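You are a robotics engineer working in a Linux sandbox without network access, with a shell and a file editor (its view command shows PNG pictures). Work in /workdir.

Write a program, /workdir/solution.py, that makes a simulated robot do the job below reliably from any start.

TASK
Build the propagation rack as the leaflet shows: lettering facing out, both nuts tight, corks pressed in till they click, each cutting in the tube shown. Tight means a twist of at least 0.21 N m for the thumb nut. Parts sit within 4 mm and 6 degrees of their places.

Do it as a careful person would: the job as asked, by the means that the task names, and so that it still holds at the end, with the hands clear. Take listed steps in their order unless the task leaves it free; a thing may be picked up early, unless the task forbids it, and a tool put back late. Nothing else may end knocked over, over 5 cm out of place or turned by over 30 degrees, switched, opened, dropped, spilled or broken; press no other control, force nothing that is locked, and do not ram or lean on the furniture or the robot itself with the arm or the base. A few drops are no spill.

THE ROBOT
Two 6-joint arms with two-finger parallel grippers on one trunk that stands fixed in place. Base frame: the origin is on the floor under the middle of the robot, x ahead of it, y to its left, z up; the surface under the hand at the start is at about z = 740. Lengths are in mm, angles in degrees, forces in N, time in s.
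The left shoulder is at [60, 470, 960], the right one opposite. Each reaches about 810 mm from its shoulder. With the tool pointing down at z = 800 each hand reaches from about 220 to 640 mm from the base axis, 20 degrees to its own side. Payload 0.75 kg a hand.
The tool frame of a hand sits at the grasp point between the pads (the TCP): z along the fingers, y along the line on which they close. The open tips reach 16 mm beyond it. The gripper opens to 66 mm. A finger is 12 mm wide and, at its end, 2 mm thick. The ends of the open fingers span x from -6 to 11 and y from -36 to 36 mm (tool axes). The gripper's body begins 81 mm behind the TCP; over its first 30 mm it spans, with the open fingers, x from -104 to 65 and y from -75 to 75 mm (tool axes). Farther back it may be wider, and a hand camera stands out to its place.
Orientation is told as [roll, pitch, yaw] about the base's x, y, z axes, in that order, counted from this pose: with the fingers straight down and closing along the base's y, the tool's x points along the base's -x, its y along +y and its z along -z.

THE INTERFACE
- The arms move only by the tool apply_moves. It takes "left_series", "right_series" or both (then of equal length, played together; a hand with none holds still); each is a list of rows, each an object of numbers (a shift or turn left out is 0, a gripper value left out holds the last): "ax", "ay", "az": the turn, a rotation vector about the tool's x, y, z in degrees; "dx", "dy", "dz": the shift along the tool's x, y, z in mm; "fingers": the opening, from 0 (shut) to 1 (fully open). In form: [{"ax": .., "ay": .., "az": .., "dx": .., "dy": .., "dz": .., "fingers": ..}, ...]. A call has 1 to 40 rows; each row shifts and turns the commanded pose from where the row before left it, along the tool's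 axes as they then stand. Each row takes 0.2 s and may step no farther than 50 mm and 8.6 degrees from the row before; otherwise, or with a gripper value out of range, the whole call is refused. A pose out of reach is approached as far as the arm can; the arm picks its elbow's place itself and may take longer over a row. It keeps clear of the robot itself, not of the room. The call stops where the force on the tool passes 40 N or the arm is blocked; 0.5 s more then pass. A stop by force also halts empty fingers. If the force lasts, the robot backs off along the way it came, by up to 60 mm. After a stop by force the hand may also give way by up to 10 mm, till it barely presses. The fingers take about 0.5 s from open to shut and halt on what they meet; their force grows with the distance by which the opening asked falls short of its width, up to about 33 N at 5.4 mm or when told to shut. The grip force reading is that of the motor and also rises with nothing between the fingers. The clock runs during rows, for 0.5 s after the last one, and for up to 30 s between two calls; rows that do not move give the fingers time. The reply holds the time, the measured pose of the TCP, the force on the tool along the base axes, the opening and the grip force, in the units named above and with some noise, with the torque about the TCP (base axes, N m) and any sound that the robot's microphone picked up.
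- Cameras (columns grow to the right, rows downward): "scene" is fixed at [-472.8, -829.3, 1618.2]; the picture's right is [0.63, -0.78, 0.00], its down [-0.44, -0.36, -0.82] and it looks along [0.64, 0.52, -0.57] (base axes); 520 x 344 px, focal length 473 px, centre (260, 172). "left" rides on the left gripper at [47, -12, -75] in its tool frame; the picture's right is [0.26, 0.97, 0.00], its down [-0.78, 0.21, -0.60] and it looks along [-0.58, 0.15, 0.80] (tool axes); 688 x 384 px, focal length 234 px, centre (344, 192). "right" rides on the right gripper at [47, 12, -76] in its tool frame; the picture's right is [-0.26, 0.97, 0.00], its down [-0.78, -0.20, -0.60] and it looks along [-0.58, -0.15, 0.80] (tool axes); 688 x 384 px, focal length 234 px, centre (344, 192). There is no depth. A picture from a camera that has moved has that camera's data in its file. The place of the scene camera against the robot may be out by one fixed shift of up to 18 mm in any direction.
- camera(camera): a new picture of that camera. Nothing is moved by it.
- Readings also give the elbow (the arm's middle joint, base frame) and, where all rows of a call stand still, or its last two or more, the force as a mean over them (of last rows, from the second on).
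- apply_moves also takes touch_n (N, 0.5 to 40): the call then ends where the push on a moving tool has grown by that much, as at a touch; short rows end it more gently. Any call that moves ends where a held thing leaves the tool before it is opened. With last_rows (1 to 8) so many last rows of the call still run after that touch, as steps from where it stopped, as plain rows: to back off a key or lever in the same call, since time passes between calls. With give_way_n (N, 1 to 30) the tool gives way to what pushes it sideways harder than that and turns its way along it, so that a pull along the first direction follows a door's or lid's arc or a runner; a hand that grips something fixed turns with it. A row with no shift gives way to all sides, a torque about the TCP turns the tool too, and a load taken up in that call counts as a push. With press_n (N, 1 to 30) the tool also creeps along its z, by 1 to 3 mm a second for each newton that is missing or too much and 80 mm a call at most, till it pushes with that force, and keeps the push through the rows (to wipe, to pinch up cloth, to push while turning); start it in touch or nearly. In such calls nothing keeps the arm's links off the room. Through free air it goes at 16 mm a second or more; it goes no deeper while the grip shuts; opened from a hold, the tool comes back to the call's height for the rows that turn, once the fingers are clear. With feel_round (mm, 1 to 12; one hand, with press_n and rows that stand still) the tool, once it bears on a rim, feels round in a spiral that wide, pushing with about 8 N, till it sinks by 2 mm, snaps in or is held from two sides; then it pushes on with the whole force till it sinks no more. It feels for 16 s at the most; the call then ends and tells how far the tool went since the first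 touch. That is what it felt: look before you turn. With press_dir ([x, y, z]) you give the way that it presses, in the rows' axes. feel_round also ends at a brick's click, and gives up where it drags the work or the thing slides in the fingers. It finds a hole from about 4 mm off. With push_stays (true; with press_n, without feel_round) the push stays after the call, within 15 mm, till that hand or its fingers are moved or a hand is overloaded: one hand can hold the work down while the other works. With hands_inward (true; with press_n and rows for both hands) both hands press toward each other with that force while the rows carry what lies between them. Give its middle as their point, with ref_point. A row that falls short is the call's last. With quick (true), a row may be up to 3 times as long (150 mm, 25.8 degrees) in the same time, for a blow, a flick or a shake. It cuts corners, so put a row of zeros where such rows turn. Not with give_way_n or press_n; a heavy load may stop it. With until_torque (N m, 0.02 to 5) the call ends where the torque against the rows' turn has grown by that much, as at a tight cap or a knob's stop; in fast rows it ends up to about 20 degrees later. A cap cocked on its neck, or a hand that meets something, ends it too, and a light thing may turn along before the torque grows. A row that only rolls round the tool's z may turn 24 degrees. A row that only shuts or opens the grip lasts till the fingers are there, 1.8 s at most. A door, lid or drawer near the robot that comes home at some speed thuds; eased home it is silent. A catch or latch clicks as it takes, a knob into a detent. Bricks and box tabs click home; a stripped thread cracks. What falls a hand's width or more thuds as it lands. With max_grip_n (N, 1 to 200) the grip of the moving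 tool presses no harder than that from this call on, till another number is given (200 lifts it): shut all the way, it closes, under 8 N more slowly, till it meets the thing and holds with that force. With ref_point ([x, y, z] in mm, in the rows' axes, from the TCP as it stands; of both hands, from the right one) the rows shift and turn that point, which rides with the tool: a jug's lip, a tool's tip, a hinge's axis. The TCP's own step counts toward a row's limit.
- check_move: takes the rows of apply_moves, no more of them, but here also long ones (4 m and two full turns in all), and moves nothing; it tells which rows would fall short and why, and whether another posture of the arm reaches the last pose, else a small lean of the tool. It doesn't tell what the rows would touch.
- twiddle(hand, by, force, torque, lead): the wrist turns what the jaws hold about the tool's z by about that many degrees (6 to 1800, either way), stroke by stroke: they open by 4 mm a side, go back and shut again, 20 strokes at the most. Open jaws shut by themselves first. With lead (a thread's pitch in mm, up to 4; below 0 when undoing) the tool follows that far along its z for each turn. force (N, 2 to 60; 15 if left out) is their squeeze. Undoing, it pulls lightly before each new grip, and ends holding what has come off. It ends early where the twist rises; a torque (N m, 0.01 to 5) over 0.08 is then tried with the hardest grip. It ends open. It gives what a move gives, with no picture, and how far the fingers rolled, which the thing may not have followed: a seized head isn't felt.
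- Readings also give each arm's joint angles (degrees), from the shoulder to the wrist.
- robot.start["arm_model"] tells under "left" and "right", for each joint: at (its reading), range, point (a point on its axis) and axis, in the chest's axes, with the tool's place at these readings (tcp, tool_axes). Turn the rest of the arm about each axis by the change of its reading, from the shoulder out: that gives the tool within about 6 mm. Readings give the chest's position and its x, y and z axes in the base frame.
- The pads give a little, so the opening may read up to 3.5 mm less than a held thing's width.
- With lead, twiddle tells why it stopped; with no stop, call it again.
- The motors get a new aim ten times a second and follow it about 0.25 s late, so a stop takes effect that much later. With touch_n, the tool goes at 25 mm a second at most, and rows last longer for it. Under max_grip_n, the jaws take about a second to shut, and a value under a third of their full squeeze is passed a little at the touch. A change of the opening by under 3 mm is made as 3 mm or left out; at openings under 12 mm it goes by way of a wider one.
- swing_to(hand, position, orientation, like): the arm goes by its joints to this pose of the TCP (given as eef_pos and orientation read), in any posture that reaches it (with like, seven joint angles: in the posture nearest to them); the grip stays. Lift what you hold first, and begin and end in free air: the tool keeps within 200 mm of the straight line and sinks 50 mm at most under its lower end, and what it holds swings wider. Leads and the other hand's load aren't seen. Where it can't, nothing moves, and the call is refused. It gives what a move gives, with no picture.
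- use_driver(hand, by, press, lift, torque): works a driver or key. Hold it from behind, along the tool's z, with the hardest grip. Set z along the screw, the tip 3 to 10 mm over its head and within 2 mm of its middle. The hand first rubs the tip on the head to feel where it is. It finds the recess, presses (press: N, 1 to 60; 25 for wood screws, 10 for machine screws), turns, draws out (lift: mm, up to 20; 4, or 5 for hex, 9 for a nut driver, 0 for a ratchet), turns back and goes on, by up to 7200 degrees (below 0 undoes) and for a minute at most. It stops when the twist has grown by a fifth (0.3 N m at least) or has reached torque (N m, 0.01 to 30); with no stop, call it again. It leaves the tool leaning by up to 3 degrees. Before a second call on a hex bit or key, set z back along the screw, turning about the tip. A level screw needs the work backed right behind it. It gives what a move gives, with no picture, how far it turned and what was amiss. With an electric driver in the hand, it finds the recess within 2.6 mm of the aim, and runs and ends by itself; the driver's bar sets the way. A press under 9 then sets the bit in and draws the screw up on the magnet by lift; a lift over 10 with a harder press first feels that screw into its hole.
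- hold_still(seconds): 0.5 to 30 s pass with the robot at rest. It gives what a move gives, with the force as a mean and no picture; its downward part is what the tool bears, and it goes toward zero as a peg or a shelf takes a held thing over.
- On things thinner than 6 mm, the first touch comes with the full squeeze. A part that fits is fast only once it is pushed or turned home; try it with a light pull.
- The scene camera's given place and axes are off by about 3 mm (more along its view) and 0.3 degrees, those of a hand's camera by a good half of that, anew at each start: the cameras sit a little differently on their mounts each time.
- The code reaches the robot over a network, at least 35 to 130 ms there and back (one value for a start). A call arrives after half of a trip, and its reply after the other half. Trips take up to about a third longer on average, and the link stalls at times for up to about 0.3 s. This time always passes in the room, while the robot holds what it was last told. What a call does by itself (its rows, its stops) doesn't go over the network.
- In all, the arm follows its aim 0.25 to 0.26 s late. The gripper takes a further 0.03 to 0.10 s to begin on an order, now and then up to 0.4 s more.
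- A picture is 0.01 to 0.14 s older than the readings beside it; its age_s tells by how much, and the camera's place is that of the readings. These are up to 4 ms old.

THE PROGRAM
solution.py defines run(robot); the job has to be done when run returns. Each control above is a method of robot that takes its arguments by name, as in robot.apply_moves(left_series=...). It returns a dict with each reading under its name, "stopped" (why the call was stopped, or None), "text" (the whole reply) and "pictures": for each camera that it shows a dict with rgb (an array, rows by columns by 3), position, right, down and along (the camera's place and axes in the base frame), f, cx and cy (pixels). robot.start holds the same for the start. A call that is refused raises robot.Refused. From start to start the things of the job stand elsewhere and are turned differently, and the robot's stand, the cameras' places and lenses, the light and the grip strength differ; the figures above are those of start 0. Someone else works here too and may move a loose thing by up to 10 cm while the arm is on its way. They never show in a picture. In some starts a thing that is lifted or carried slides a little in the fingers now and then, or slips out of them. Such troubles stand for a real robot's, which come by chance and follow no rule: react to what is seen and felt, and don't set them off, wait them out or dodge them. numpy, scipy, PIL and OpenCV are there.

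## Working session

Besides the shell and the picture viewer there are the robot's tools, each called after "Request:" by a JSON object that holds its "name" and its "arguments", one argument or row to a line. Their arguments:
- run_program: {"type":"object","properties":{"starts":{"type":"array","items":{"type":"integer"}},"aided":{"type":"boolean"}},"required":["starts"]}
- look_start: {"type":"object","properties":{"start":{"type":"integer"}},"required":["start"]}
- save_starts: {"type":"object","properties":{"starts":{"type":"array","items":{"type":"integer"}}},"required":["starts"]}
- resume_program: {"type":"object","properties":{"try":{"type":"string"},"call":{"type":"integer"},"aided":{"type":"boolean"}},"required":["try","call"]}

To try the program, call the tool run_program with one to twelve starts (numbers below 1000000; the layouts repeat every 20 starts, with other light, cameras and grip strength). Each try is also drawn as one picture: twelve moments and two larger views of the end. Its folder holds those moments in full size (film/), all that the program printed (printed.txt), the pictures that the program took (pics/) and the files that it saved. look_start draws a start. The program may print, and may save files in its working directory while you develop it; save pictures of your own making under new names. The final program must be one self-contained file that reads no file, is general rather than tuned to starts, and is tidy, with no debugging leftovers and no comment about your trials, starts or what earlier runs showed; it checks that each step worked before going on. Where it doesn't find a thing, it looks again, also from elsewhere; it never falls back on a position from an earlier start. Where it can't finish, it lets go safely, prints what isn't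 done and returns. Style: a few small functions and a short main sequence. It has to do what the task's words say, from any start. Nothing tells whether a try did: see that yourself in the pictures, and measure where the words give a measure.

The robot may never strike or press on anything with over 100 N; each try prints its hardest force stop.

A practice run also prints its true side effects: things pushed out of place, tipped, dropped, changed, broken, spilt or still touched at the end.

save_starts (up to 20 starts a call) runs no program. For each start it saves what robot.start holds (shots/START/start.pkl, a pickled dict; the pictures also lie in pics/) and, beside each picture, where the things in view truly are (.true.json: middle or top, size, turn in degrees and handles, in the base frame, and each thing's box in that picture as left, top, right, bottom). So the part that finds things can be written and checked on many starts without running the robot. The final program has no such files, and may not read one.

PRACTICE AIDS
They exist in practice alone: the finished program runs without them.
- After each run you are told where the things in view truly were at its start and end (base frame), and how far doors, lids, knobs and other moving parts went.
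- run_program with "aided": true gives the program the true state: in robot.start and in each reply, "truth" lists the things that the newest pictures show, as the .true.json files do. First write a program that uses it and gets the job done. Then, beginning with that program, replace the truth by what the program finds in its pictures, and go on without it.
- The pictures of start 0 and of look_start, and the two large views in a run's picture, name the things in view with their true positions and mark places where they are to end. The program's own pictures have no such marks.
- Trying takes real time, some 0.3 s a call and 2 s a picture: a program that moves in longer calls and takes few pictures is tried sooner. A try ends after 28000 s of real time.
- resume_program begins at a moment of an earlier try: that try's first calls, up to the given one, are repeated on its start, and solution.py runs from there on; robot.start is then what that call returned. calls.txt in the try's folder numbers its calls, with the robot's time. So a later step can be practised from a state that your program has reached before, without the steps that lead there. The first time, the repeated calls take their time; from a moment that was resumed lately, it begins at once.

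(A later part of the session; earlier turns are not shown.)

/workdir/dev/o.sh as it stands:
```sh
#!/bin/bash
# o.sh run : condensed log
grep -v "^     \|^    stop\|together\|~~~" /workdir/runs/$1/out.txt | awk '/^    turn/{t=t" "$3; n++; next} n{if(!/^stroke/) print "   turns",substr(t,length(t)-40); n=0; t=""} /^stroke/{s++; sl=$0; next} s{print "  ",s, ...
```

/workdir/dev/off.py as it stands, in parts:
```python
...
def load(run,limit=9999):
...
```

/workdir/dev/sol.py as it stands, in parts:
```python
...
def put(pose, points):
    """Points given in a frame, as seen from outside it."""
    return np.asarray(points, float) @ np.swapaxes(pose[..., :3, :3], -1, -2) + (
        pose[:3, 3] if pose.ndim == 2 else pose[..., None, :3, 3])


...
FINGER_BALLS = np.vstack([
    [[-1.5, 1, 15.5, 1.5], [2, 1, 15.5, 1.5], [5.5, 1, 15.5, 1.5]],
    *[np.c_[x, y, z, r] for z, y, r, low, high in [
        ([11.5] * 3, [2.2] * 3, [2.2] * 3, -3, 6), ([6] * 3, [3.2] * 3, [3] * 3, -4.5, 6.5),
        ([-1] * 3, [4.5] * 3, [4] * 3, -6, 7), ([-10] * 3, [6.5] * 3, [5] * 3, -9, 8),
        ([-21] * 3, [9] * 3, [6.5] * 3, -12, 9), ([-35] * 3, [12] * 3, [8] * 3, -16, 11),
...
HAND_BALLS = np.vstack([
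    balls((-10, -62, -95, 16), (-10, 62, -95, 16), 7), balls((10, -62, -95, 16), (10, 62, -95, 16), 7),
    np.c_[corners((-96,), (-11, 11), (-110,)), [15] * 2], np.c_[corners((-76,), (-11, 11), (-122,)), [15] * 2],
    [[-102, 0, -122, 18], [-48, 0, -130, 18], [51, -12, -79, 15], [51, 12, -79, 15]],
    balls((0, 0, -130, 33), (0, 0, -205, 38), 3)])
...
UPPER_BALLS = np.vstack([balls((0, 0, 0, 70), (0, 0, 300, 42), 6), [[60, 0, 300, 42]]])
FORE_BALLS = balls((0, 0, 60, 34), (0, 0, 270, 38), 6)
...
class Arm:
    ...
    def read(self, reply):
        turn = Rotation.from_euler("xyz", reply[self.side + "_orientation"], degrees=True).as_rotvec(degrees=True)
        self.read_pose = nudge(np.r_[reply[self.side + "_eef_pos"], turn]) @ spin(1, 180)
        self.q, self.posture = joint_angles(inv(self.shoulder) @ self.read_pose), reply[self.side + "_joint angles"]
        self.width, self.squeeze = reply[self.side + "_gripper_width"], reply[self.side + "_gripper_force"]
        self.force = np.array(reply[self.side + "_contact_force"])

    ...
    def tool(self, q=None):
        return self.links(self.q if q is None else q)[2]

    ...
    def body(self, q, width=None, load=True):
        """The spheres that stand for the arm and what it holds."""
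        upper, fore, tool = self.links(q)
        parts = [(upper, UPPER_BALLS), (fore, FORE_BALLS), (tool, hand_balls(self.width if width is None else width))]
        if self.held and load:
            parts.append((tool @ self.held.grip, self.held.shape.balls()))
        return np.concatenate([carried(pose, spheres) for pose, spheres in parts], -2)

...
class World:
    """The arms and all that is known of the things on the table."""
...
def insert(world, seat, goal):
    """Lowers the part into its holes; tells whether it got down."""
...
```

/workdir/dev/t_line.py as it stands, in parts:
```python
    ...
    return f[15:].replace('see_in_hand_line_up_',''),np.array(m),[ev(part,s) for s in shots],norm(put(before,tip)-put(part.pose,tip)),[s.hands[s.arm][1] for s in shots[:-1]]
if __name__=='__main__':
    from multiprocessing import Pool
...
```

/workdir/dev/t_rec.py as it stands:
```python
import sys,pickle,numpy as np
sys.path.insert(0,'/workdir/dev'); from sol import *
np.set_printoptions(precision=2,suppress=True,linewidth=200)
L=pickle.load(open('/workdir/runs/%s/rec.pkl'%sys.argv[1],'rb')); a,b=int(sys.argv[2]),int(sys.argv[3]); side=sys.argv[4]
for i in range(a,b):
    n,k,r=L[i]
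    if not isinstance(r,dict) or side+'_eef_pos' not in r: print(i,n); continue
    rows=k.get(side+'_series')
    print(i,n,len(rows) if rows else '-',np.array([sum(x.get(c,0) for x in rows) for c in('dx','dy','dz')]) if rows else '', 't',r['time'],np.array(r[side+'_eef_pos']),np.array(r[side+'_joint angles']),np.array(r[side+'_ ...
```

```bash
cd /workdir; python3 dev/t_rec.py 041_start400 1240 1306 right | grep -v "camera" | cut -c1-180 | awk 'NR<=14 || NR>=19 && NR<=42'; echo; python3 dev/t_rec.py 041_start400 1262 1285 left | grep -v "camera" | cut -c1-180
```

```text
1240 apply_moves 37 [ -55.42 -323.35  -30.93] t 2205.2 [ 423.3 -169.2  913. ] [ 53.   26.4   0.   87.6 -35.5  70.7 102.2] [1.  2.2 3.6] None
1241 hold_still -  t 2206.3 [ 423.2 -169.4  912.7] [ 53.   26.4   0.   87.7 -35.5  70.7 102.2] [1.4 0.9 3.2] None
1243 apply_moves -  t 2212.0 [ 422.8 -170.1  911.5] [ 53.   26.5   0.   87.8 -35.5  70.7 102.2] [-0.3  0.1  2.1] None
1244 hold_still -  t 2213.1 [ 422.8 -170.2  911.3] [ 53.   26.5   0.   87.8 -35.5  70.7 102.2] [-0.5  0.4  2.7] None
1246 apply_moves -  t 2218.9 [ 422.7 -170.9  910.6] [ 53.   26.6   0.   87.9 -35.5  70.7 102.2] [ 0.2 -0.1  2.5] None
1247 hold_still -  t 2220.0 [ 422.6 -170.9  910.5] [ 53.   26.6   0.   87.9 -35.5  70.7 102.2] [ 0.  -0.6  1.3] None
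1249 swing_to
1250 apply_moves 4 [ 0.09  1.81 -6.11] t 2221.9 [ 423.3 -170.9  910.8] [ 53.   26.6   0.   87.9 -35.9  70.6 102.5] [1.4 2.3 1.9] None
1251 apply_moves 5 [ 2.19 -1.38  6.75] t 2223.5 [ 422.9 -171.6  907.1] [ 53.   26.8   0.   88.3 -35.9  70.2 102.8] [-0.3  0.4  4. ] None
1252 apply_moves 4 [3.61 0.32 2.82] t 2224.8 [ 422.2 -170.5  904.8] [ 53.   27.    0.   88.3 -35.6  69.9 102.8] [ 0.  -0.4  3.3] None
1253 apply_moves 4 [3.6  0.16 3.87] t 2226.2 [ 422.  -170.2  901.5] [ 53.   27.2   0.   88.6 -35.6  69.4 102.8] [1.3 2.1 3.5] None
1254 apply_moves 4 [2.81 0.07 3.02] t 2227.6 [ 421.5 -170.6  898.2] [ 53.   27.4   0.   88.9 -35.6  69.1 103. ] [0.4 1.  3.5] None
1255 apply_moves 4 [2.39 0.38 2.51] t 2229.0 [ 420.6 -169.9  893.7] [ 53.   27.9   0.   88.9 -35.2  68.8 103.3] [-1.2 -2.7  2. ] None
1256 apply_moves 4 [2.29 0.43 3.44] t 2230.3 [ 421.1 -169.7  893.3] [ 53.   27.9   0.   89.  -35.4  68.5 103.3] [0.7 1.4 2.9] None
1261 apply_moves 4 [0.56 0.18 0.25] t 2237.4 [ 421.2 -169.1  890.4] [ 53.   28.    0.   89.4 -35.4  67.7 103.5] [1.4 2.9 2.6] None
1262 apply_moves 4 [0.45 0.07 0.88] t 2238.8 [ 420.7 -169.6  889.3] [ 53.   28.    0.   89.6 -35.4  67.5 103.6] [0.5 1.  2.6] None
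1263 apply_moves 4 [0.28 0.07 0.42] t 2240.1 [ 420.7 -169.7  889. ] [ 53.   28.    0.   89.6 -35.4  67.5 103.6] [0.3 0.4 2.3] None
1264 apply_moves 4 [0.49 0.12 0.73] t 2241.5 [ 420.9 -169.4  888.4] [ 53.   28.    0.   89.7 -35.4  67.4 103.6] [1.  3.  2.2] None
1265 apply_moves 4 [ 0.29 -0.01  0.42] t 2242.9 [ 420.9 -169.5  888.2] [ 53.   28.1   0.   89.7 -35.4  67.4 103.7] [0.8 1.9 2.1] None
1266 apply_moves 4 [ 0.35 -0.    0.38] t 2244.2 [ 420.8 -169.6  888. ] [ 52.9  28.1   0.   89.7 -35.4  67.4 103.8] [-1.2 -0.1  3. ] None
1267 apply_moves 4 [ 0.38 -0.13  0.36] t 2245.6 [ 420.9 -169.5  887.9] [ 52.9  28.1   0.   89.7 -35.4  67.3 103.9] [1.5 0.4 2.6] None
1268 apply_moves 4 [0.6  0.46 0.22] t 2247.0 [ 420.3 -170.3  887.1] [ 52.9  28.2   0.   89.8 -35.4  67.5 103.8] [-0.3 -0.2  2.6] None
1269 apply_moves 4 [-0.41  0.81  0.08] t 2248.4 [ 420.3 -170.5  885.6] [ 52.9  28.4   0.   89.8 -35.4  67.5 103.6] [-3.1 -5.9  1.1] None
1270 apply_moves 4 [0.86 0.36 1.22] t 2249.7 [ 420.9 -168.1  885. ] [ 52.9  28.4   0.   89.8 -35.4  66.8 103.6] [0.8 0.7 2. ] None
1271 apply_moves 4 [ 0.13 -0.26  0.52] t 2251.1 [ 420.9 -168.1  884.7] [ 52.9  28.4   0.   89.8 -35.4  66.7 103.6] [1.7 1.8 3.4] None
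1272 apply_moves 4 [ 0.09 -0.37  0.55] t 2252.5 [ 420.7 -169.4  883.9] [ 52.9  28.5   0.   89.8 -35.4  67.  104. ] [0.4 0.8 3.4] None
1273 apply_moves 4 [ 0.39 -0.13  0.56] t 2253.8 [ 420.7 -169.6  883.7] [ 52.9  28.5   0.   89.8 -35.4  67.  104. ] [0.7 0.6 3. ] None
1274 apply_moves 4 [0.27 0.07 0.43] t 2255.2 [ 420.6 -169.7  883.5] [ 52.9  28.5   0.   89.9 -35.4  67.  104. ] [0.  0.  2.5] None
1275 apply_moves 4 [0.3  0.33 0.4 ] t 2256.6 [ 420.6 -169.8  882.9] [ 52.9  28.6   0.   89.9 -35.4  67.  104. ] [-1.9 -0.9  2.1] None
1276 apply_moves 4 [0.19 0.26 0.47] t 2258.0 [ 420.6 -169.7  882.1] [ 52.9  28.7   0.   89.9 -35.4  66.9 104.1] [-1.7 -1.1  2.7] None
1277 apply_moves 4 [0.02 0.16 0.31] t 2259.4 [ 421.7 -169.7  881.7] [ 52.9  28.8   0.   89.9 -35.8  66.7 104.9] [-1.1 -1.5  2.7] None
1278 apply_moves 4 [ 0.46 -0.06  0.32] t 2260.7 [ 421.5 -169.8  881. ] [ 52.9  28.9   0.   89.9 -35.8  66.7 105. ] [-1.2 -2.2  2.1] None
1279 apply_moves 2 [0 0 0] t 2261.7 [ 421.6 -168.6  880.7] [ 52.9  28.9   0.   89.9 -35.7  66.4 105. ] [1.5 2.9 2.2] None
1280 apply_moves 10 [-14.93   3.96 -62.7 ] t 2262.7 [ 421.3 -171.3  890.4] [ 52.9  28.1   0.   89.4 -35.7  68.2 103.6] [ 0.5  0.7 -4.6] None
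1281 hold_still -  t 2263.8 [ 421.4 -171.2  890.7] [ 52.9  28.1   0.   89.4 -35.7  68.2 103.6] [-0.1  0.  -5.1] None
1283 hold_still -  t 2264.9 [ 421.5 -170.9  890.9] [ 52.9  28.1   0.   89.3 -35.7  68.2 103.6] [ 0.7  1.2 -4.1] None
1285 apply_moves 25 [-22.52 -18.75  21.38] t 2271.4 [ 444.  -191.3  895.3] [ 37.7  27.4   0.   82.9  -4.3  69.1 -26.4] [0.8 1.  1. ] None
1286 apply_moves 2 [0 0 0] t 2272.6 [ 443.9 -191.5  895.2] [ 37.6  27.4   0.   83.   -4.3  69.1 -26.4] [2.9 3.2 0.7] None

1262 apply_moves -  t 2238.8 [317.2 -16.4 875.1] [ 56.8  33.3   0.   79.9  19.3  51.1 -35.3] [-2.3  2.2  0.5] None
1263 apply_moves -  t 2240.1 [317.2 -16.4 875.1] [ 56.8  33.3   0.   79.9  19.3  51.1 -35.3] [-1.4  2.8  1.2] None
1264 apply_moves -  t 2241.5 [317.2 -16.5 875.1] [ 56.8  33.3   0.   79.9  19.3  51.1 -35.3] [-2.   3.6 -0.2] None
1265 apply_moves -  t 2242.9 [317.1 -16.5 875. ] [ 56.8  33.4   0.   79.9  19.3  51.1 -35.3] [-0.8  3.1  1.5] None
1266 apply_moves -  t 2244.2 [317.1 -16.6 875. ] [ 56.8  33.4   0.   79.9  19.3  51.1 -35.2] [-1.6  2.6 -0.3] None
1267 apply_moves -  t 2245.6 [317.1 -16.6 874.9] [ 56.8  33.4   0.   79.9  19.3  51.1 -35.2] [-1.7  2.8  0.6] None
1268 apply_moves -  t 2247.0 [317.1 -16.6 874.9] [ 56.8  33.4   0.   79.9  19.3  51.1 -35.2] [-2.1  2.8  0.9] None
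1269 apply_moves -  t 2248.4 [317.2 -16.5 875.1] [ 56.8  33.4   0.   79.9  19.3  51.1 -35.2] [-1.5  2.3  0.2] None
1270 apply_moves -  t 2249.7 [317.2 -16.5 875. ] [ 56.8  33.4   0.   79.9  19.3  51.1 -35.2] [-1.9  2.6  1.4] None
1271 apply_moves -  t 2251.1 [317.2 -16.5 875. ] [ 56.8  33.4   0.   79.9  19.3  51.1 -35.2] [-1.4  1.7  1.5] None
1272 apply_moves -  t 2252.5 [317.2 -16.6 874.9] [ 56.8  33.4   0.   79.9  19.3  51.1 -35.2] [-1.5  2.4  0.4] None
1273 apply_moves -  t 2253.8 [317.1 -16.6 874.9] [ 56.8  33.4   0.   79.8  19.3  51.1 -35.2] [-1.4  1.8  0.1] None
1274 apply_moves -  t 2255.2 [317.1 -16.6 874.8] [ 56.8  33.4   0.   79.8  19.3  51.1 -35.2] [-0.8  1.5  0.1] None
1275 apply_moves -  t 2256.6 [317.1 -16.6 874.8] [ 56.8  33.4   0.   79.8  19.3  51.1 -35.2] [-1.3  2.4 -0.1] None
1276 apply_moves -  t 2258.0 [317.1 -16.6 874.7] [ 56.8  33.4   0.   79.8  19.3  51.1 -35.2] [-0.1  1.8  0.1] None
1277 apply_moves -  t 2259.4 [317.1 -16.6 874.7] [ 56.8  33.4   0.   79.8  19.3  51.1 -35.2] [-0.3  1.6  0.3] None
1278 apply_moves -  t 2260.7 [317.1 -16.7 874.6] [ 56.8  33.5   0.   79.8  19.3  51.1 -35.2] [-0.6  1.   0. ] None
1279 apply_moves -  t 2261.7 [317.1 -16.7 874.6] [ 56.8  33.5   0.   79.8  19.3  51.1 -35.2] [-0.8  1.3  0.1] None
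1280 apply_moves -  t 2262.7 [317.  -16.7 874.6] [ 56.8  33.5   0.   79.8  19.3  51.1 -35.2] [0.2 2.  0.1] None
1281 hold_still -  t 2263.8 [316.9 -16.8 874.4] [ 56.8  33.5   0.   79.8  19.3  51.1 -35.2] [-0.1  1.2  0.8] None
1283 hold_still -  t 2264.9 [316.9 -16.8 874.4] [ 56.8  33.5   0.   79.8  19.3  51.1 -35.2] [-1.2  1.4 -0.3] None
```

```bash
cd /workdir; python3 - <<'E'
import pickle,re
L=pickle.load(open('runs/041_start400/rec.pkl','rb'))
print(L[1249][1], L[1249][2] if not isinstance(L[1249][2],dict) else L[1249][2].keys())
for i in (1250,1280):
    print(i,{k:v for k,v in L[i][2].items() if k!='pictures'}, '\n')
import collections,glob
for f in sorted(glob.glob('runs/041_start*/rec.pkl')+glob.glob('runs/040_start*/rec.pkl')):
    L=pickle.load(open(f,'rb')); c=collections.Counter()
    for i,(n,k,r) in enumerate(L):
        if isinstance(r,dict):
            for key in r:
                if not re.match('left|right|chest|time|stopped|pictures|text',key): c[key]+=1
    print(f.split('/')[1],dict(c))
E
sed -n '1249,1252p;1280,1282p' runs/041_start400/calls.txt | cut -c1-250
```

```text
{'hand': 'right', 'position': [421.4338365030429, -166.33302384470096, 922.7226001026233], 'orientation': [0.16192628445873863, -33.90077545833196, -36.04989029276928], 'like': [53.0, 26.6, 0.0, 87.9, -35.5, 70.7, 102.2]} it found no way there; nothing moved
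1250 {'stopped': None, 'text': "time: 2221.9\nleft_eef_pos: [317.3, -14.9, 875.5]\nleft_orientation: [-6.9, -21.6, -80.5]\nleft_contact_force: [-3.6, 6.0, 1.1]\nleft_torque: [-0.02, 0.01, -0.09]\nleft_gripper_width: 65.7\nleft_gripper_force: 0.1\nleft_joint angles: [56.7, 33.2, 0.0, 80.1, 19.3, 51.1, -35.3]\nleft_elbow: [178.1, 290.8, 1179.2]\nright_eef_pos: [423.3, -170.9, 910.8]\nright_orientation: [-1.8, -33.5, -35.2]\nright_contact_force: [1.4, 2.3, 1.9]\nright_torque: [-0.1, 0.13, 0.01]\nright_gripper_width: 27.9\nright_gripper_force: 18.9\nright_joint angles: [53.0, 26.6, 0.0, 87.9, -35.9, 70.6, 102.5]\nright_elbow: [173.1, -320.0, 1201.8]\nright joints allow a turn about the tool's z of: [70.0, 0.0]\nchest position: [0.1, 0.1, 959.9]\nchest axes: [[1.0, 0.0, 0.0], [0.0, 1.0, 0.0], [0.0, 0.0, 1.0]]", 'time': 2221.9, 'left_eef_pos': [317.3, -14.9, 875.5], 'left_orientation': [-6.9, -21.6, -80.5], 'left_contact_force': [-3.6, 6.0, 1.1], 'left_torque': [-0.02, 0.01, -0.09], 'left_gripper_width': 65.7, 'left_gripper_force': 0.1, 'left_joint angles': [56.7, 33.2, 0.0, 80.1, 19.3, 51.1, -35.3], 'left_elbow': [178.1, 290.8, 1179.2], 'right_eef_pos': [423.3, -170.9, 910.8], 'right_orientation': [-1.8, -33.5, -35.2], 'right_contact_force': [1.4, 2.3, 1.9], 'right_torque': [-0.1, 0.13, 0.01], 'right_gripper_width': 27.9, 'right_gripper_force': 18.9, 'right_joint angles': [53.0, 26.6, 0.0, 87.9, -35.9, 70.6, 102.5], 'right_elbow': [173.1, -320.0, 1201.8], "right joints allow a turn about the tool's z of": [70.0, 0.0], 'chest position': [0.1, 0.1, 959.9], 'chest axes': [[1.0, 0.0, 0.0], [0.0, 1.0, 0.0], [0.0, 0.0, 1.0]]} 

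1280 {'stopped': None, 'text': "time: 2262.7\nleft_eef_pos: [317.0, -16.7, 874.6]\nleft_orientation: [-6.9, -21.7, -80.5]\nleft_contact_force: [0.2, 2.0, 0.1]\nleft_torque: [0.0, -0.03, -0.04]\nleft_gripper_width: 65.7\nleft_gripper_force: 0.0\nleft_joint angles: [56.8, 33.5, 0.0, 79.8, 19.3, 51.1, -35.2]\nleft_elbow: [178.1, 290.0, 1177.1]\nright_eef_pos: [421.3, -171.3, 890.4]\nright_orientation: [-2.4, -32.8, -34.7]\nright_contact_force: [0.5, 0.7, -4.6]\nright_torque: [0.04, 0.01, -0.06]\nright_gripper_width: 44.0\nright_gripper_force: 0.0\nright_joint angles: [52.9, 28.1, 0.0, 89.4, -35.7, 68.2, 103.6]\nright_elbow: [177.0, -315.0, 1196.9]\nright hand out of reach, approached as far as the arm can: row 2 (row 2: the arm would meet the other arm; short by 5.0 mm and 0.0 degrees)\nright joints allow a turn about the tool's z of: [70.0, -270.0]\nchest position: [0.1, 0.1, 959.9]\nchest axes: [[1.0, 0.0, 0.0], [0.0, 1.0, 0.0], [0.0, 0.0, 1.0]]", 'time': 2262.7, 'left_eef_pos': [317.0, -16.7, 874.6], 'left_orientation': [-6.9, -21.7, -80.5], 'left_contact_force': [0.2, 2.0, 0.1], 'left_torque': [0.0, -0.03, -0.04], 'left_gripper_width': 65.7, 'left_gripper_force': 0.0, 'left_joint angles': [56.8, 33.5, 0.0, 79.8, 19.3, 51.1, -35.2], 'left_elbow': [178.1, 290.0, 1177.1], 'right_eef_pos': [421.3, -171.3, 890.4], 'right_orientation': [-2.4, -32.8, -34.7], 'right_contact_force': [0.5, 0.7, -4.6], 'right_torque': [0.04, 0.01, -0.06], 'right_gripper_width': 44.0, 'right_gripper_force': 0.0, 'right_joint angles': [52.9, 28.1, 0.0, 89.4, -35.7, 68.2, 103.6], 'right_elbow': [177.0, -315.0, 1196.9], 'right hand out of reach, approached as far as the arm can': 'row 2 (row 2: the arm would meet the other arm; short by 5.0 mm and 0.0 degrees)', "right joints allow a turn about the tool's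 z of": [70.0, -270.0], 'chest position': [0.1, 0.1, 959.9], 'chest axes': [[1.0, 0.0, 0.0], [0.0, 1.0, 0.0], [0.0, 0.0, 1.0]]} 

040_start300 {'arm_model': 1, 'taken': 231, 'heard': 4}
040_start303 {'arm_model': 1, 'taken': 208, 'heard': 4}
040_start305 {'arm_model': 1, 'taken': 221, 'heard': 4}
040_start306 {'arm_model': 1, 'taken': 238, 'heard': 4}
040_start307 {'arm_model': 1, 'taken': 207, 'heard': 4}
040_start309 {'arm_model': 1, 'taken': 208, 'heard': 4}
040_start310 {'arm_model': 1, 'taken': 190, 'heard': 4}
040_start312 {'arm_model': 1, 'taken': 203, 'heard': 4}
040_start314 {'arm_model': 1, 'taken': 213, 'heard': 4}
040_start318 {'arm_model': 1, 'taken': 189, 'heard': 4}
040_start319 {'arm_model': 1, 'taken': 215, 'heard': 4}
040_start334 {'arm_model': 1, 'taken': 213, 'heard': 4}
041_start400 {'arm_model': 1, 'taken': 227, 'heard': 1, 'stops so far': 149}
041_start401 {'arm_model': 1, 'taken': 224, 'heard': 4}
041_start402 {'arm_model': 1, 'taken': 209, 'heard': 4}
041_start403 {'arm_model': 1, 'taken': 216, 'heard': 4}
041_start404 {'arm_model': 1, 'taken': 255, 'heard': 4}
041_start408 {'arm_model': 1, 'taken': 215, 'heard': 5, 'stops so far': 462}
041_start411 {'arm_model': 1, 'taken': 218, 'heard': 5}
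041_start413 {'arm_model': 1, 'taken': 227, 'heard': 4}
041_start414 {'arm_model': 1, 'taken': 213, 'heard': 4}
041_start415 {'arm_model': 1, 'taken': 207, 'heard': 4}
041_start416 {'arm_model': 1, 'taken': 263, 'heard': 4}
041_start417 {'arm_model': 1, 'taken': 211, 'heard': 4}
1249 2221.9 s apply_moves
1250 2223.5 s apply_moves
1251 2224.8 s apply_moves
1252 2226.2 s apply_moves
1280 2263.8 s hold_still
1281 2263.9 s camera
1282 2264.9 s hold_still
```

```bash
cd /workdir; sed -n 42,91p src/10_solids.py; cat > dev/t_short.py <<'E'
import sys,pickle,glob,numpy as np
sys.path.insert(0,'/workdir/dev'); from sol import *
np.set_printoptions(precision=1,suppress=True,linewidth=200)
class R: pass
for pat in sys.argv[1:]:
  for f in sorted(glob.glob('/workdir/runs/%s_start*/rec.pkl'%pat)):
    L=pickle.load(open(f,'rb'))
    for i,(n,k,r) in enumerate(L):
        if isinstance(r,dict):
            for key in r:
                if 'out of reach' in key or 'short' in key:
                    print(f.split('/')[3],i,key[:5],len(k.get(key.split()[0]+'_series',[])),r[key][:150])
        elif n=='swing_to': print(f.split('/')[3],i,'swing refused',k['hand'])
E
python3 dev/t_short.py 038 039 040 041 | cut -c1-200 | head -80
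```

```text
def balls(start, end, count):
    """A row of spheres (x, y, z, radius)."""
    return np.linspace(start, end, count)


def carried(poses, spheres):
    centres = put(poses, spheres[:, :3])
    return np.concatenate([centres, np.broadcast_to(spheres[:, 3:], centres.shape[:-1] + (1,))], -1)


def ball_gaps(some, others):
    """The least gap from each set of spheres to the other spheres."""
    apart = cdist(some[..., :3].reshape(-1, 3), others[:, :3]) - others[:, 3]
    return (apart.min(1).reshape(some.shape[:-1]) - some[..., 3]).min(-1)


# One finger, with y counted from its pad; then the rest of the hand; both in tool axes.
FINGER_SOLIDS = [
    hull(np.vstack([corners((-3, 7), (0, 2), (17,)), corners((19,), (6, 21), (-40,)),
                    corners((-31,), (9, 24), (-55,)), corners((20,), (8, 24), (-60,))])),
    hull(np.vstack([ring(9, y, 8, 19.5, -51.5) for y in (7, 25)])[:, [0, 2, 1]]),
    hull(corners((-24, 21), (9, 24), (-81, -58)))]
HAND_SOLIDS = [hull(corners((-22, 22), (-75, 75), (-106, -83))), hull(corners((-25, 30), (-24, 24), (-200, -106))),
               hull(corners((-112, -62), (-22, 22), (-136, -96)))]
FINGER_BALLS = np.vstack([
    [[-1.5, 1, 15.5, 1.5], [2, 1, 15.5, 1.5], [5.5, 1, 15.5, 1.5]],
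    *[np.c_[x, y, z, r] for z, y, r, low, high in [
        ([11.5] * 3, [2.2] * 3, [2.2] * 3, -3, 6), ([6] * 3, [3.2] * 3, [3] * 3, -4.5, 6.5),
        ([-1] * 3, [4.5] * 3, [4] * 3, -6, 7), ([-10] * 3, [6.5] * 3, [5] * 3, -9, 8),
        ([-21] * 3, [9] * 3, [6.5] * 3, -12, 9), ([-35] * 3, [12] * 3, [8] * 3, -16, 11),
        ([-52] * 3, [16] * 3, [11] * 3, -21, 18)] for x in [np.linspace(low, high, 3)]],
    balls((-12, 17, -71, 14), (10, 17, -71, 14), 2)])
HAND_BALLS = np.vstack([
    balls((-10, -62, -95, 16), (-10, 62, -95, 16), 7), balls((10, -62, -95, 16), (10, 62, -95, 16), 7),
    np.c_[corners((-96,), (-11, 11), (-110,)), [15] * 2], np.c_[corners((-76,), (-11, 11), (-122,)), [15] * 2],
    [[-102, 0, -122, 18], [-48, 0, -130, 18], [51, -12, -79, 15], [51, 12, -79, 15]],
    balls((0, 0, -130, 33), (0, 0, -205, 38), 3)])


def hand_solids(width):
    finger = placed(FINGER_SOLIDS, shift(y=width / 2))
    return finger + [planes * [1, -1, 1, 1] for planes in finger] + HAND_SOLIDS


def hand_balls(width):
    finger = FINGER_BALLS + [0, width / 2, 0, 0]
    return np.vstack([finger, finger * [1, -1, 1, 1], HAND_BALLS])


041_start400 1246 left  26 row 12 (row 12: the arm would meet the other arm; short by 10.0 mm and 6.0 degrees)
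041_start400 1249 swing refused right
041_start400 1280 right 10 row 2 (row 2: the arm would meet the other arm; short by 5.0 mm and 0.0 degrees)
041_start400 1308 left  26 row 7 (row 7: joint 2 at its end (1 is at the shoulder); short by 17.0 mm and 7.0 degrees)
041_start400 1316 left  20 row 1 (row 1: the arm is stretched; short by 12.0 mm and 3.0 degrees)
041_start400 1319 left  15 row 1 (row 1: the arm is stretched; short by 26.0 mm and 2.0 degrees)
041_start400 1322 left  19 row 1 (row 1: the arm is stretched; short by 16.0 mm and 3.0 degrees)
041_start400 1325 left  11 row 1 (row 1: the arm is stretched; short by 21.0 mm and 4.0 degrees)
041_start400 1346 left  11 row 1 (row 1: the arm is stretched; short by 10.0 mm and 3.0 degrees)
041_start400 1349 left  10 row 3 (row 3: the arm is stretched; short by 6.0 mm and 6.0 degrees)
041_start400 1352 left  12 row 1 (row 1: the arm is stretched; short by 17.0 mm and 0.0 degrees)
041_start400 1361 left  25 row 1 (row 1: the arm is stretched; short by 29.0 mm and 5.0 degrees)
041_start400 1412 left  40 row 16 (row 16: joint 4 at its end (1 is at the shoulder); short by 4.0 mm and 2.0 degrees)
041_start400 1413 left  18 row 6 (row 6: joint 4 at its end (1 is at the shoulder); short by 7.0 mm and 7.0 degrees)
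041_start400 1418 left  26 row 2 (row 2: joint 4 at its end (1 is at the shoulder); short by 3.0 mm and 3.0 degrees)
041_start400 1430 left  11 row 9 (row 9: joint 4 at its end (1 is at the shoulder); short by 5.0 mm and 3.0 degrees)
041_start400 1436 left  16 row 10 (row 10: joint 4 at its end (1 is at the shoulder); short by 22.0 mm and 7.0 degrees)
041_start400 1454 left  13 row 10 (row 10: joint 4 at its end (1 is at the shoulder); short by 8.0 mm and 1.0 degrees)
041_start400 1457 left  40 row 1 (row 1: joint 4 at its end (1 is at the shoulder); short by 6.0 mm and 2.0 degrees)
041_start400 1458 left  8 row 3 (row 3: the arm would meet the robot's body; short by 7.0 mm and 2.0 degrees)
041_start400 1464 left  6 row 3 (row 3: the arm is stretched; short by 5.0 mm and 1.0 degrees)
041_start400 1513 left  9 row 2 (row 2: the arm is stretched; short by 16.0 mm and 5.0 degrees)
041_start400 1516 left  30 row 2 (row 2: the arm is stretched; short by 17.0 mm and 4.0 degrees)
041_start400 1519 left  31 row 1 (row 1: the arm is stretched; short by 13.0 mm and 2.0 degrees)
041_start404 1310 swing refused right
041_start408 401 left  2 row 1 (row 1: the arm can't take that pose from this posture; short by 0.0 mm and 4.0 degrees)
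041_start408 1096 right 17 row 15 (row 15: the arm would meet the other arm; short by 4.0 mm and 3.0 degrees)
041_start408 1101 swing refused right
041_start408 1103 right 5 row 1 (row 1: the arm would meet the other arm; short by 4.0 mm and 0.0 degrees)
```

```bash
cd /workdir; cat > dev/t_meet.py <<'E'
import sys,pickle,glob,numpy as np
sys.path.insert(0,'/workdir/dev'); from sol import *
np.set_printoptions(precision=1,suppress=True,linewidth=200)
class R: pass
def world_at(run,i):
    L=pickle.load(open('/workdir/runs/%s/rec.pkl'%run,'rb')); r=R(); r.start=pickle.load(open('/workdir/shots/0/start.pkl','rb'))
    r.start.update({k:v for k,v in L[0][2].items() if k!='pictures'})
    W=World(r)
    for a in W.arms: a.read(L[i][2])
    return W
def name(i):
    n=[len(UPPER_BALLS),len(FORE_BALLS),2*len(FINGER_BALLS)]
    if i<n[0]: return 'upper%d'%i
    i-=n[0]
    if i<n[1]: return 'fore%d'%i
    i-=n[1]
    return 'finger' if i<n[2] else 'hand%s'%HAND_BALLS[i-n[2]]
if __name__=='__main__':
  for run,i in (('041_start400',1246),('041_start400',1247),('041_start400',1280),('041_start404',1308),('041_start408',1096),('041_start408',1103)):
    W=world_at(run,i); a,b=[x.body(x.q) for x in W.arms]
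    g=cdist(a[:,:3],b[:,:3])-a[:,3:]-b[:,3]; i0,j0=np.unravel_index(g.argmin(),g.shape)
    print(run,i,round(g.min(),1),name(i0),name(j0), put(inv(W.arms[0].tool()),W.arms[1].tool()[:3,3]),put(inv(W.arms[1].tool()),W.arms[0].tool()[:3,3]))
E
python3 dev/t_meet.py;  python3 dev/t_rec.py 041_start408 1090 1125 right | grep -v camera | cut -c1-200; ls runs/041_start400/snap | grep -i cork
```

```text
041_start400 1246 4.9 hand[-102.    0. -122.   18.] hand[   0.     0.  -167.5   35.5] [-172.5   81.5   20.7] [166.6  65.1 -69.6]
041_start400 1247 4.7 hand[-102.    0. -122.   18.] hand[   0.     0.  -167.5   35.5] [-172.3   81.2   21. ] [166.2  65.2 -69.6]
041_start400 1280 -2.6 hand[-102.    0. -122.   18.] hand[   0.    0. -205.   38.] [-163.5   82.6   38.4] [154.6  64.3 -83.6]
1090 apply_moves -  t 2031.2 [ 458.2 -202.1  907.9] [  14.5   39.9    0.    77.1   53.    89.4 -112.4] [-5.3 -1.1  0.5] None
1091 apply_moves -  t 2033.8 [ 458.3 -202.1  907.9] [  14.5   39.9    0.    77.1   53.    89.4 -112.4] [-4.6 -0.1  1.4] None
1092 hold_still -  t 2034.9 [ 458.4 -202.1  907.9] [  14.5   39.9    0.    77.1   53.    89.4 -112.4] [-4.5 -1.9  0.7] None
1094 hold_still -  t 2036.0 [ 458.5 -202.2  907.9] [  14.5   39.9    0.    77.1   53.    89.4 -112.4] [-4.4 -1.3  1.2] None
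1096 apply_moves 17 [-47.94  47.18  18.38] t 2040.0 [ 409.2 -145.3  917.3] [ 42.5  27.    0.   79.2   1.   74.  -21.6] [ 8.5  7.7 -1.3] None
1097 apply_moves 2 [0 0 0] t 2041.0 [ 409.5 -145.1  917.6] [ 42.5  26.9   0.   79.2   0.9  73.9 -21.5] [ 9.   7.9 -1.1] None
1098 hold_still -  t 2042.1 [ 409.3 -145.1  917.7] [ 42.6  26.9   0.   79.2   0.9  73.9 -21.5] [10.2  7.4 -1.5] None
1100 apply_moves 2 [0 0 0] t 2044.8 [ 409.2 -145.   917.9] [ 42.6  26.8   0.   79.3   0.9  73.9 -21.5] [ 9.1  6.9 -0.8] None
1101 swing_to
1102 apply_moves 4 [-1.    0.56  5.47] t 2046.2 [ 409.  -145.1  918. ] [ 42.6  26.8   0.   79.3   0.9  73.8 -21.5] [ 8.4  6.7 -1.1] None
1103 apply_moves 5 [ 2.32 -1.15 17.88] t 2047.0 [ 409.  -145.1  918. ] [ 42.6  26.8   0.   79.3   0.9  73.8 -21.5] [ 7.4  6.1 -0.8] None
1104 apply_moves 5 [-1.78  0.81 -0.61] t 2048.6 [ 408.7 -142.9  918.1] [ 42.6  26.7   0.   79.4   1.3  73.4 -20.6] [ 9.5  6.8 -0.8] None
1105 apply_moves 5 [-0.96  0.26  3.49] t 2050.2 [ 408.6 -142.9  918.1] [ 42.7  26.7   0.   79.4   1.3  73.4 -20.6] [ 8.7  6.5 -1.4] None
1106 apply_moves 5 [-0.97  0.21  3.49] t 2051.7 [ 408.5 -143.   918.2] [ 42.7  26.7   0.   79.4   1.3  73.4 -20.6] [ 7.2  5.9 -1. ] None
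1107 apply_moves 5 [-1.02  0.19  3.49] t 2053.3 [ 408.4 -143.   918.4] [ 42.7  26.7   0.   79.4   1.3  73.4 -20.6] [ 3.6  2.8 -1.6] None
1108 apply_moves 5 [-1.03  0.14  3.49] t 2054.9 [ 408.4 -143.   918.5] [ 42.7  26.6   0.   79.5   1.3  73.4 -20.6] [ 3.9  3.  -0.8] None
1109 apply_moves 5 [-1.01  0.13  3.49] t 2056.5 [ 408.2 -143.   918.9] [ 42.7  26.6   0.   79.5   1.3  73.4 -20.6] [ 3.4  3.1 -0.9] None
1110 apply_moves 5 [-1.03  0.04  3.48] t 2058.0 [ 408.1 -143.   919. ] [ 42.7  26.6   0.   79.5   1.3  73.4 -20.6] [ 2.9  2.4 -1.5] None
1111 apply_moves 5 [-1.03 -0.01  3.48] t 2059.6 [ 408.1 -143.   919.1] [ 42.7  26.6   0.   79.5   1.3  73.4 -20.6] [ 3.7  2.3 -1.4] None
1112 apply_moves 5 [-1.01 -0.01  3.48] t 2061.2 [ 408.1 -143.   919.2] [ 42.7  26.6   0.   79.5   1.3  73.4 -20.6] [ 3.   2.3 -1. ] None
1113 apply_moves 5 [-0.99 -0.    3.48] t 2062.7 [ 408.1 -142.9  919.4] [ 42.7  26.5   0.   79.5   1.3  73.4 -20.6] [ 2.9  2.3 -0.6] None
1114 apply_moves 5 [-0.92 -0.03  3.48] t 2064.3 [ 408.3 -142.7  919.4] [ 42.7  26.5   0.   79.5   1.3  73.4 -20.6] [ 2.9  1.5 -0.6] None
1115 apply_moves 5 [-0.76 -0.    3.48] t 2065.9 [ 408.3 -142.7  919.5] [ 42.7  26.5   0.   79.5   1.3  73.4 -20.6] [ 3.2  2.8 -0.9] None
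1116 apply_moves 5 [-0.74 -0.    3.47] t 2067.5 [ 408.3 -142.7  919.6] [ 42.7  26.5   0.   79.5   1.3  73.4 -20.6] [ 2.4  1.6 -0.3] None
1117 apply_moves 5 [-0.7  -0.01  3.47] t 2069.1 [ 408.3 -142.6  919.7] [ 42.7  26.5   0.   79.5   1.3  73.4 -20.6] [ 2.3  2.1 -1.4] None
1118 apply_moves 5 [-0.64 -0.04  3.47] t 2070.6 [ 408.2 -142.6  919.8] [ 42.7  26.5   0.   79.5   1.3  73.4 -20.6] [ 2.7  1.6 -1.7] None
1119 apply_moves 5 [-0.65 -0.09  3.47] t 2072.2 [ 408.3 -142.7  920.1] [ 42.7  26.5   0.   79.5   1.2  73.4 -20.5] [ 3.1  2.  -0.8] None
1120 apply_moves 5 [-0.65 -0.02  3.47] t 2073.8 [ 408.3 -142.7  920.2] [ 42.7  26.4   0.   79.5   1.2  73.4 -20.5] [ 2.7  1.6 -0.2] None
1121 apply_moves 5 [-0.63 -0.02  3.46] t 2075.3 [ 408.3 -142.7  920.2] [ 42.7  26.4   0.   79.5   1.2  73.4 -20.5] [ 2.2  1.5 -0.1] None
1122 apply_moves 5 [-0.62 -0.03  3.46] t 2076.9 [ 408.3 -142.7  920.3] [ 42.7  26.4   0.   79.5   1.2  73.4 -20.5] [ 1.9  2.4 -0.5] None
1123 apply_moves 5 [-0.6  -0.03  3.46] t 2078.5 [ 408.3 -142.6  920.4] [ 42.7  26.4   0.   79.5   1.2  73.4 -20.5] [ 1.1  2.1 -1.4] None
1124 apply_moves 5 [-0.54 -0.06  3.46] t 2080.1 [ 408.3 -142.6  920.5] [ 42.7  26.4   0.   79.5   1.2  73.4 -20.5] [ 1.8  1.8 -0.8] None
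036_take_cork.png
037_up_cork.png
038_seated_cork.png
039_lost_cork.png
040_closer_cork.png
041_lost_cork.png
042_closer_cork.pngTraceback (most recent call last):
  File "/workdir/dev/t_meet.py", line 20, in <module>
    W=world_at(run,i); a,b=[x.body(x.q) for x in W.arms]
  File "/workdir/dev/t_meet.py", line 9, in world_at
    for a in W.arms: a.read(L[i][2])
                     ~~~~~~^^^^^^^^^
  File "/workdir/dev/sol.py", line 369, in read
    turn = Rotation.from_euler("xyz", reply[self.side + "_orientation"], degrees=True).as_rotvec(degrees=True)
                                      ~~~~~^^^^^^^^^^^^^^^^^^^^^^^^^^^^
KeyError: 'left_orientation'
```

```bash
cd /workdir; sed -i "s/('041_start404',1308),('041_start408',1096),('041_start408',1103)/('041_start404',1309),('041_start408',1094),('041_start408',1096),('041_start408',1103),('041_start408',1124)/" dev/t_meet.py; python3 dev/t_meet.py;  python3 dev/t_rec.py 041_start408 1094 1150 left | grep -v camera | cut -c1-200 | awk 'NR<4||NR%6==0'; python3 dev/t_rec.py 041_start408 1124 1160 right | grep -v camera | cut -c1-200 | awk 'NR%3==0'; dev/o.sh 041_start408 150 | awk '/STEP cork/{c++} c==1' | cut -c1-150; python3 - <<'E'
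import pickle
L=pickle.load(open('/workdir/runs/041_start408/rec.pkl','rb'))
for i in range(1096,1200):
    r=L[i][2]
    if isinstance(r,dict) and r.get('stopped'): print(i,r['text'][-900:])
E
```

```text
041_start400 1246 4.9 hand[-102.    0. -122.   18.] hand[   0.     0.  -167.5   35.5] [-172.5   81.5   20.7] [166.6  65.1 -69.6]
041_start400 1247 4.7 hand[-102.    0. -122.   18.] hand[   0.     0.  -167.5   35.5] [-172.3   81.2   21. ] [166.2  65.2 -69.6]
041_start400 1280 -2.6 hand[-102.    0. -122.   18.] hand[   0.    0. -205.   38.] [-163.5   82.6   38.4] [154.6  64.3 -83.6]
041_start404 1309 -8.7 hand[ -96.  -11. -110.   15.] hand[-10.  62. -95.  16.] [-45.3  15.5   7.5] [ 4.2 37.7 30.2]
041_start408 1094 86.5 finger finger [-87.7  12.   74.9] [-56.2  14.4 100.4]
041_start408 1096 -3.8 hand[ -96.   11. -110.   15.] hand[ -48.    0. -130.   18.] [-40.1  -4.4  18.4] [-26.8  31.9  15.1]
041_start408 1103 -4.1 hand[ -96.   11. -110.   15.] hand[ -48.    0. -130.   18.] [-39.8  -4.8  18.8] [-27.1  31.7  14.7]
041_start408 1124 -4.8 hand[ -96.   11. -110.   15.] hand[ -48.    0. -130.   18.] [-36.6  -5.7  18.6] [-25.8  29.6  13.3]
1094 hold_still -  t 2036.0 [ 392.  -107.4  902.3] [59.1 41.9  0.  66.9  7.  27.9 -5.8] [  8.1 -14.4  -2.3] None
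1096 apply_moves -  t 2040.0 [ 392.2 -107.   902.8] [59.1 41.8  0.  67.   7.  27.9 -5.8] [  6.5 -12.6  -2.1] None
1097 apply_moves -  t 2041.0 [ 392.3 -106.9  902.9] [59.1 41.8  0.  67.   7.  27.9 -5.8] [  7.4 -11.1  -1.8] None
1101 swing_to
1107 apply_moves -  t 2053.3 [ 392.7 -106.2  904.9] [59.  41.5  0.  67.2  7.1 27.9 -5.8] [ 4.  -5.9 -2.3] None
1113 apply_moves -  t 2062.7 [ 393.2 -106.   906.1] [59.  41.4  0.  67.2  7.1 27.8 -5.8] [ 2.6 -4.6 -1.2] None
1119 apply_moves -  t 2072.2 [ 393.4 -105.6  907.4] [58.9 41.2  0.  67.3  7.1 27.8 -5.9] [ 0.9 -3.1 -1.1] None
1125 apply_moves -  t 2081.7 [ 393.7 -105.8  908.3] [58.9 41.1  0.  67.3  7.1 27.8 -5.9] [ 1.1 -2.4 -0.8] None
1131 apply_moves -  t 2090.1 [ 393.6 -105.7  909.2] [58.9 41.1  0.  67.3  7.1 27.8 -5.9] [ 0.6 -2.4 -0.8] None
1137 apply_moves -  t 2098.3 [ 394.  -105.8  909.8] [58.9 41.   0.  67.3  7.1 27.8 -5.9] [ 0.5 -1.7 -0.8] None
1143 apply_moves -  t 2113.5 [ 399.6 -118.1  977.8] [59.  37.   0.  65.2  7.9 25.9 -5.5] [ 3.1 -5.6  2.5] stopped in row 39 (right hand): the force on the tool passed its limit at 40 N (the readings a
1149 apply_moves -  t 2121.6 [ 405.8 -117.4 1001.4] [58.5 35.7  0.  64.4  8.  25.4 -4.9] [-1.6  4.9  7.8] None
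1126 apply_moves 5 [-0.49 -0.08  3.45] t 2083.2 [ 408.3 -142.5  920.7] [ 42.7  26.4   0.   79.5   1.2  73.4 -20.5] [ 1.9  0.8 -0.5] None
1129 apply_moves 4 [-0.41 -0.1   3.44] t 2087.3 [ 408.3 -142.5  920.9] [ 42.7  26.4   0.   79.5   1.2  73.4 -20.5] [ 1.2  1.8 -0.9] None
1132 apply_moves 4 [-0.37 -0.12  3.43] t 2091.5 [ 408.3 -142.4  921.1] [ 42.8  26.3   0.   79.5   1.2  73.4 -20.5] [ 1.5  1.8 -0.9] None
1135 apply_moves 4 [-0.31 -0.16  3.41] t 2095.6 [ 408.3 -142.4  921.2] [ 42.8  26.3   0.   79.5   1.2  73.4 -20.5] [ 1.1  0.8 -0.7] None
1138 apply_moves 4 [-0.28 -0.18  3.38] t 2099.7 [ 408.4 -142.3  921.3] [ 42.8  26.3   0.   79.5   1.2  73.3 -20.5] [1.  1.  0.4] None
1141 apply_moves 4 [-0.26 -0.22  3.35] t 2103.8 [ 408.3 -142.3  921.3] [ 42.8  26.3   0.   79.5   1.2  73.3 -20.5] [0.6 0.5 0.5] None
1144 apply_moves -  t 2114.7 [ 410.8 -156.8 1013.6] [ 43.8  31.3   0.   54.1  -5.  105.  -39. ] [7.2 5.2 3.6] None
1147 apply_moves -  t 2118.1 [ 410.7 -158.5 1012.8] [ 43.6  31.3   0.   54.3  -5.  105.1 -39. ] [-0.6 -0.5 -1.6] None
1150 apply_moves -  t 2127.6 [ 412.3 -152.9 1046. ] [ 44.1  34.1   0.   43.   -5.3 113.3 -39.3] [-2.3 -2.3 -3.3] None
1153 hold_still -  t 2131.6 [ 407.5 -139.8  931.2] [ 43.9  25.2   0.   79.4  -1.   73.3 -32.8] [ 4.5  5.4 -2. ] None
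1157 apply_moves 8 [ 2.43  1.88 25.4 ] t 2137.1 [ 407.5 -140.4  910. ] [ 43.9  26.9   0.   80.6  -0.9  71.3 -32.7] [1.  0.8 4.2] None
STEP cork state 11 call 1052 t 1960
  plan cork 3.96 inf
take cork left lean 45.21 width 30.0
    settled 52.3 [-1.39  0.85 -0.   -0.09 -0.06  0.06]
  shut [ 0.18  1.14  0.4  -0.17 -0.02  0.19] 29.0
  slid? [ 0.26  0.38 -0.35  0.06  0.09 -0.07] 0.69
    settled 24.38 [ 0.   -1.72 -0.04  0.28  0.27  0.05]
  worked -0.19 2
  on rack cork [-0.46 -0.5  -0.12 -0.13  0.33 -0.  ]
  on rack cork [-0.32 -0.04  0.3  -0.26  0.28  0.  ]
REFUSED swing_to it found no way there; nothing moved
    settled 27.18 [ 3.74 -2.48  0.02 -2.    0.3  -1.94]
   push 137.0 [0.2 1.3 0.8] 30.43
TROUBLE cork the right arm was stopped: stopped in row 39 (right hand): the force on the tool passed its limit at 40 N (the readings are from after th
REFUSED apply_moves row 1 steps farther than a row can; nothing moved
TROUBLE cork row 1 steps farther than a row can; nothing moved
  on rack cork [-0.37  0.1   0.55 -0.28  0.18  0.  ]
    settled 40.03 [ 0.67  0.44  0.   -0.11  0.05  0.07]
   push 18.0 [-2.6 -1.8 16.9] -3.7
1143 .3]
left_contact_force: [3.1, -5.6, 2.5]
left_torque: [0.21, 0.1, 0.03]
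left_gripper_width: 44.0
left_gripper_force: 0.1
left_joint angles: [59.0, 37.0, 0.0, 65.2, 7.9, 25.9, -5.5]
left_elbow: [178.0, 274.0, 1164.1]
right_eef_pos: [410.8, -156.7, 1014.0]
right_orientation: [2.6, 11.1, 82.2]
right_contact_force: [7.3, 6.3, 2.9]
right_torque: [0.02, 0.11, 0.12]
right_gripper_width: 19.0
right_gripper_force: 0.1
right_joint angles: [43.8, 31.3, 0.0, 54.0, -5.0, 105.0, -39.0]
right_elbow: [209.0, -327.2, 1185.0]
right joints allow a turn about the tool's z of: [210.0, -130.0]
chest position: [0.0, -0.0, 960.1]
chest axes: [[1.0, 0.0, 0.0], [0.0, 1.0, 0.0], [0.0, 0.0, 1.0]]
stops so far: 1, the hardest at 40 N
stopped in row 39 (right hand): the force on the tool passed its limit at 40 N (the readings are from after the stop) (hand on the other arm); the commanded pose is now the measured one
```

```bash
cd /workdir; cat dev/rec.py | head -34; ls dev/x_*; head -30 dev/x_nut.py; sed -n 24,80p src/30_calib.py
```

```text
import pickle,time as _time,traceback,os,sys
np.set_printoptions(precision=2,suppress=True,linewidth=190)
cv2.setNumThreads(1)
def say(*a):
    with open('out.txt','a') as f: print(*a,file=f)
class Recorder:
    def __init__(s,robot):
        s._r=robot; s.start=robot.start; s.Refused=robot.Refused; s.log=[('start',{},s.slim(robot.start))]; s.calls=0
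    def slim(s,r):
        return {k:({c:{a:b for a,b in p.items() if a!='rgb'} for c,p in v.items()} if k=='pictures' else v) for k,v in r.items()}
    def __getattr__(s,name):
        f=getattr(s._r,name)
        def call(**k):
            s.calls+=1
            try: r=f(**k)
            except s.Refused as e:
                s.log.append((name,k,str(e))); say('REFUSED',name,str(e)[:300]); raise
            s.log.append((name,k,s.slim(r))); return r
        return call
def recorded(run):
    def outer(robot):
        global REC
        REC=Recorder(robot); t=_time.process_time()
        try: run(REC)
        except BaseException:
            say(traceback.format_exc()); print(traceback.format_exc()[-600:])
        finally:
            say('cpu',round(_time.process_time()-t,1),'calls',REC.calls); pickle.dump(REC.log,open('rec.pkl','wb'))
    return outer
def overlay(shot,things,at,mm,px=330):
    r=min(mm*shot.f/norm(at-shot.eye)*1.2,340); s=px/2/r; x,y=shot.pixels(at)
    M=np.array([[s,0,px/2-s*x],[0,s,px/2-s*y]]); im=cv2.warpAffine(shot.rgb[:,:,::-1].copy(),M,(px,px),flags=cv2.INTER_CUBIC)
    im=(255*(im/max(np.percentile(im,99),1)).clip(0,1)**.65).astype('u1')
    for t in things:
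dev/x_1.py
dev/x_2.py
dev/x_blob.py
dev/x_drift.py
dev/x_exp.py
dev/x_fine.py
dev/x_nut.py
dev/x_res.py
dev/x_survey.py
dev/x_t.py
def run(robot):
    W=World(robot); survey(W); todo=steps_of_leaflet(W); nut=W.of(NUT)[0]
    def tell(tag): say(tag,nut.points().mean(0),'tilt',tilt(nut.pose),nut.margin)
    def spot(flip):
        P=np.array([shift(x,y,TABLE) for x in range(int(front_of(W)),520,15) for y in range(-260,261,20)])
        P=P[np.argsort(-gaps(carried(shift(z=45)@P,np.array([[0,0,0,0.]])),W.but(nut))+abs(P[:,1,3])/100)]
        P=[p for p in P if gaps(carried(p,np.c_[np.vstack([ring(45,12),ring(20,12)]),np.zeros(24)]),W.but(nut))>11][0]
        return P@shift(z=16)@spin(0,180) if flip else P
    for flip in (1,0):
        goal=spot(flip); say('GOAL',goal[:3,3])
        for k in range(4):
            try:
                fetch(W,nut,goal,30); put_down(W,nut,goal_for_hold(W,nut,goal,30)[0]); break
            except Trouble as e:
                say('TROUBLE',e); get_clear(W)
                if not nut.arm: look_closer(W,nut)
        nut.pose=shift(*nut.pose[:2,3]+[14,-9],TABLE)@(spin(0,0) if flip else shift(z=16)@spin(0,180))
        look_closer(W,nut); tell('SEEN after flip=%d'%flip)
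    clear_hands(W)

class Shot:
    """A picture from a hand's camera, with the state of both arms when it was taken."""

    def __init__(self, arm):
        arm.order("hold_still", seconds=0.5)
        picture = arm.robot.camera(camera=arm.side)["pictures"][arm.side]
        self.arm, self.rgb = arm, np.asarray(picture["rgb"], np.uint8)
        self.f, self.centre = picture["f"], np.array([picture["cx"], picture["cy"]]) - 0.5
        self.size, self.maps = np.array(self.rgb.shape[1::-1]), {}
        self.q, self.hands = arm.q, {hand: (hand.q, hand.width) for hand in (arm, arm.other)}
        self.locate()
        grid = np.stack(np.meshgrid(np.arange(4, self.size[0], 8), np.arange(4, self.size[1], 8)), -1) - 0.5
        far = put(self.pose, 600 * self.rays(grid.reshape(-1, 2)))
        self.covered = hidden(self.blockers, self.eye, far, 1.0).reshape(grid.shape[:2]).astype(np.float32)
        self.white = np.percentile(self.rgb[::4, ::4][self.free()[::4, ::4]].mean(1), 85)

    @property
    def eye(self):
        return self.pose[:3, 3]

    def level(self, tone, colours):
        red, green, blue = np.moveaxis(np.log(colours / self.arm.cast + np.float32(8)), -1, 0)
        return TONES[tone](red - green, green - blue, (red + green + blue) / 3 - float(np.log(self.white + 8)))

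    def layers(self, tone):
        """Two maps in bytes: where this tone is seen, and where anything is."""
        if tone not in self.maps:
            level = self.level(tone, cv2.blur(self.rgb, (2, 2)))
            self.maps = {tone: np.uint8(255 * self.free()[..., None] * np.dstack([level, np.ones_like(level)]))}
        return self.maps[tone]

    def locate(self):
        self.pose = self.arm.camera(self.q)
        self.blockers = [solid for arm, (q, width) in self.hands.items()
                         for solid in placed(hand_solids(width), arm.tool(q))]

    def pixels(self, points):
        seen = (points - self.eye) @ self.pose[:3, :3]
        return seen[..., :2] / np.maximum(seen[..., 2:], 1e-3) * self.f + self.centre

    def colours(self, points):
        columns, rows = self.pixels(points).round().astype(int).clip(0, self.size - 1).T
        return self.rgb[rows, columns]

    def inside(self, pixels, margin=3):
        return ((pixels > margin) & (pixels < self.size - 1 - margin)).all(-1)

    def rays(self, pixels):
        """Directions in the camera's own axes."""
        return unit(np.concatenate([(pixels - self.centre) / self.f, np.ones_like(pixels[..., :1])], -1))

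    def free(self):
        """The mask of all that no hand covers."""
        return cv2.resize(self.covered, tuple(self.size)) < 0.2
```

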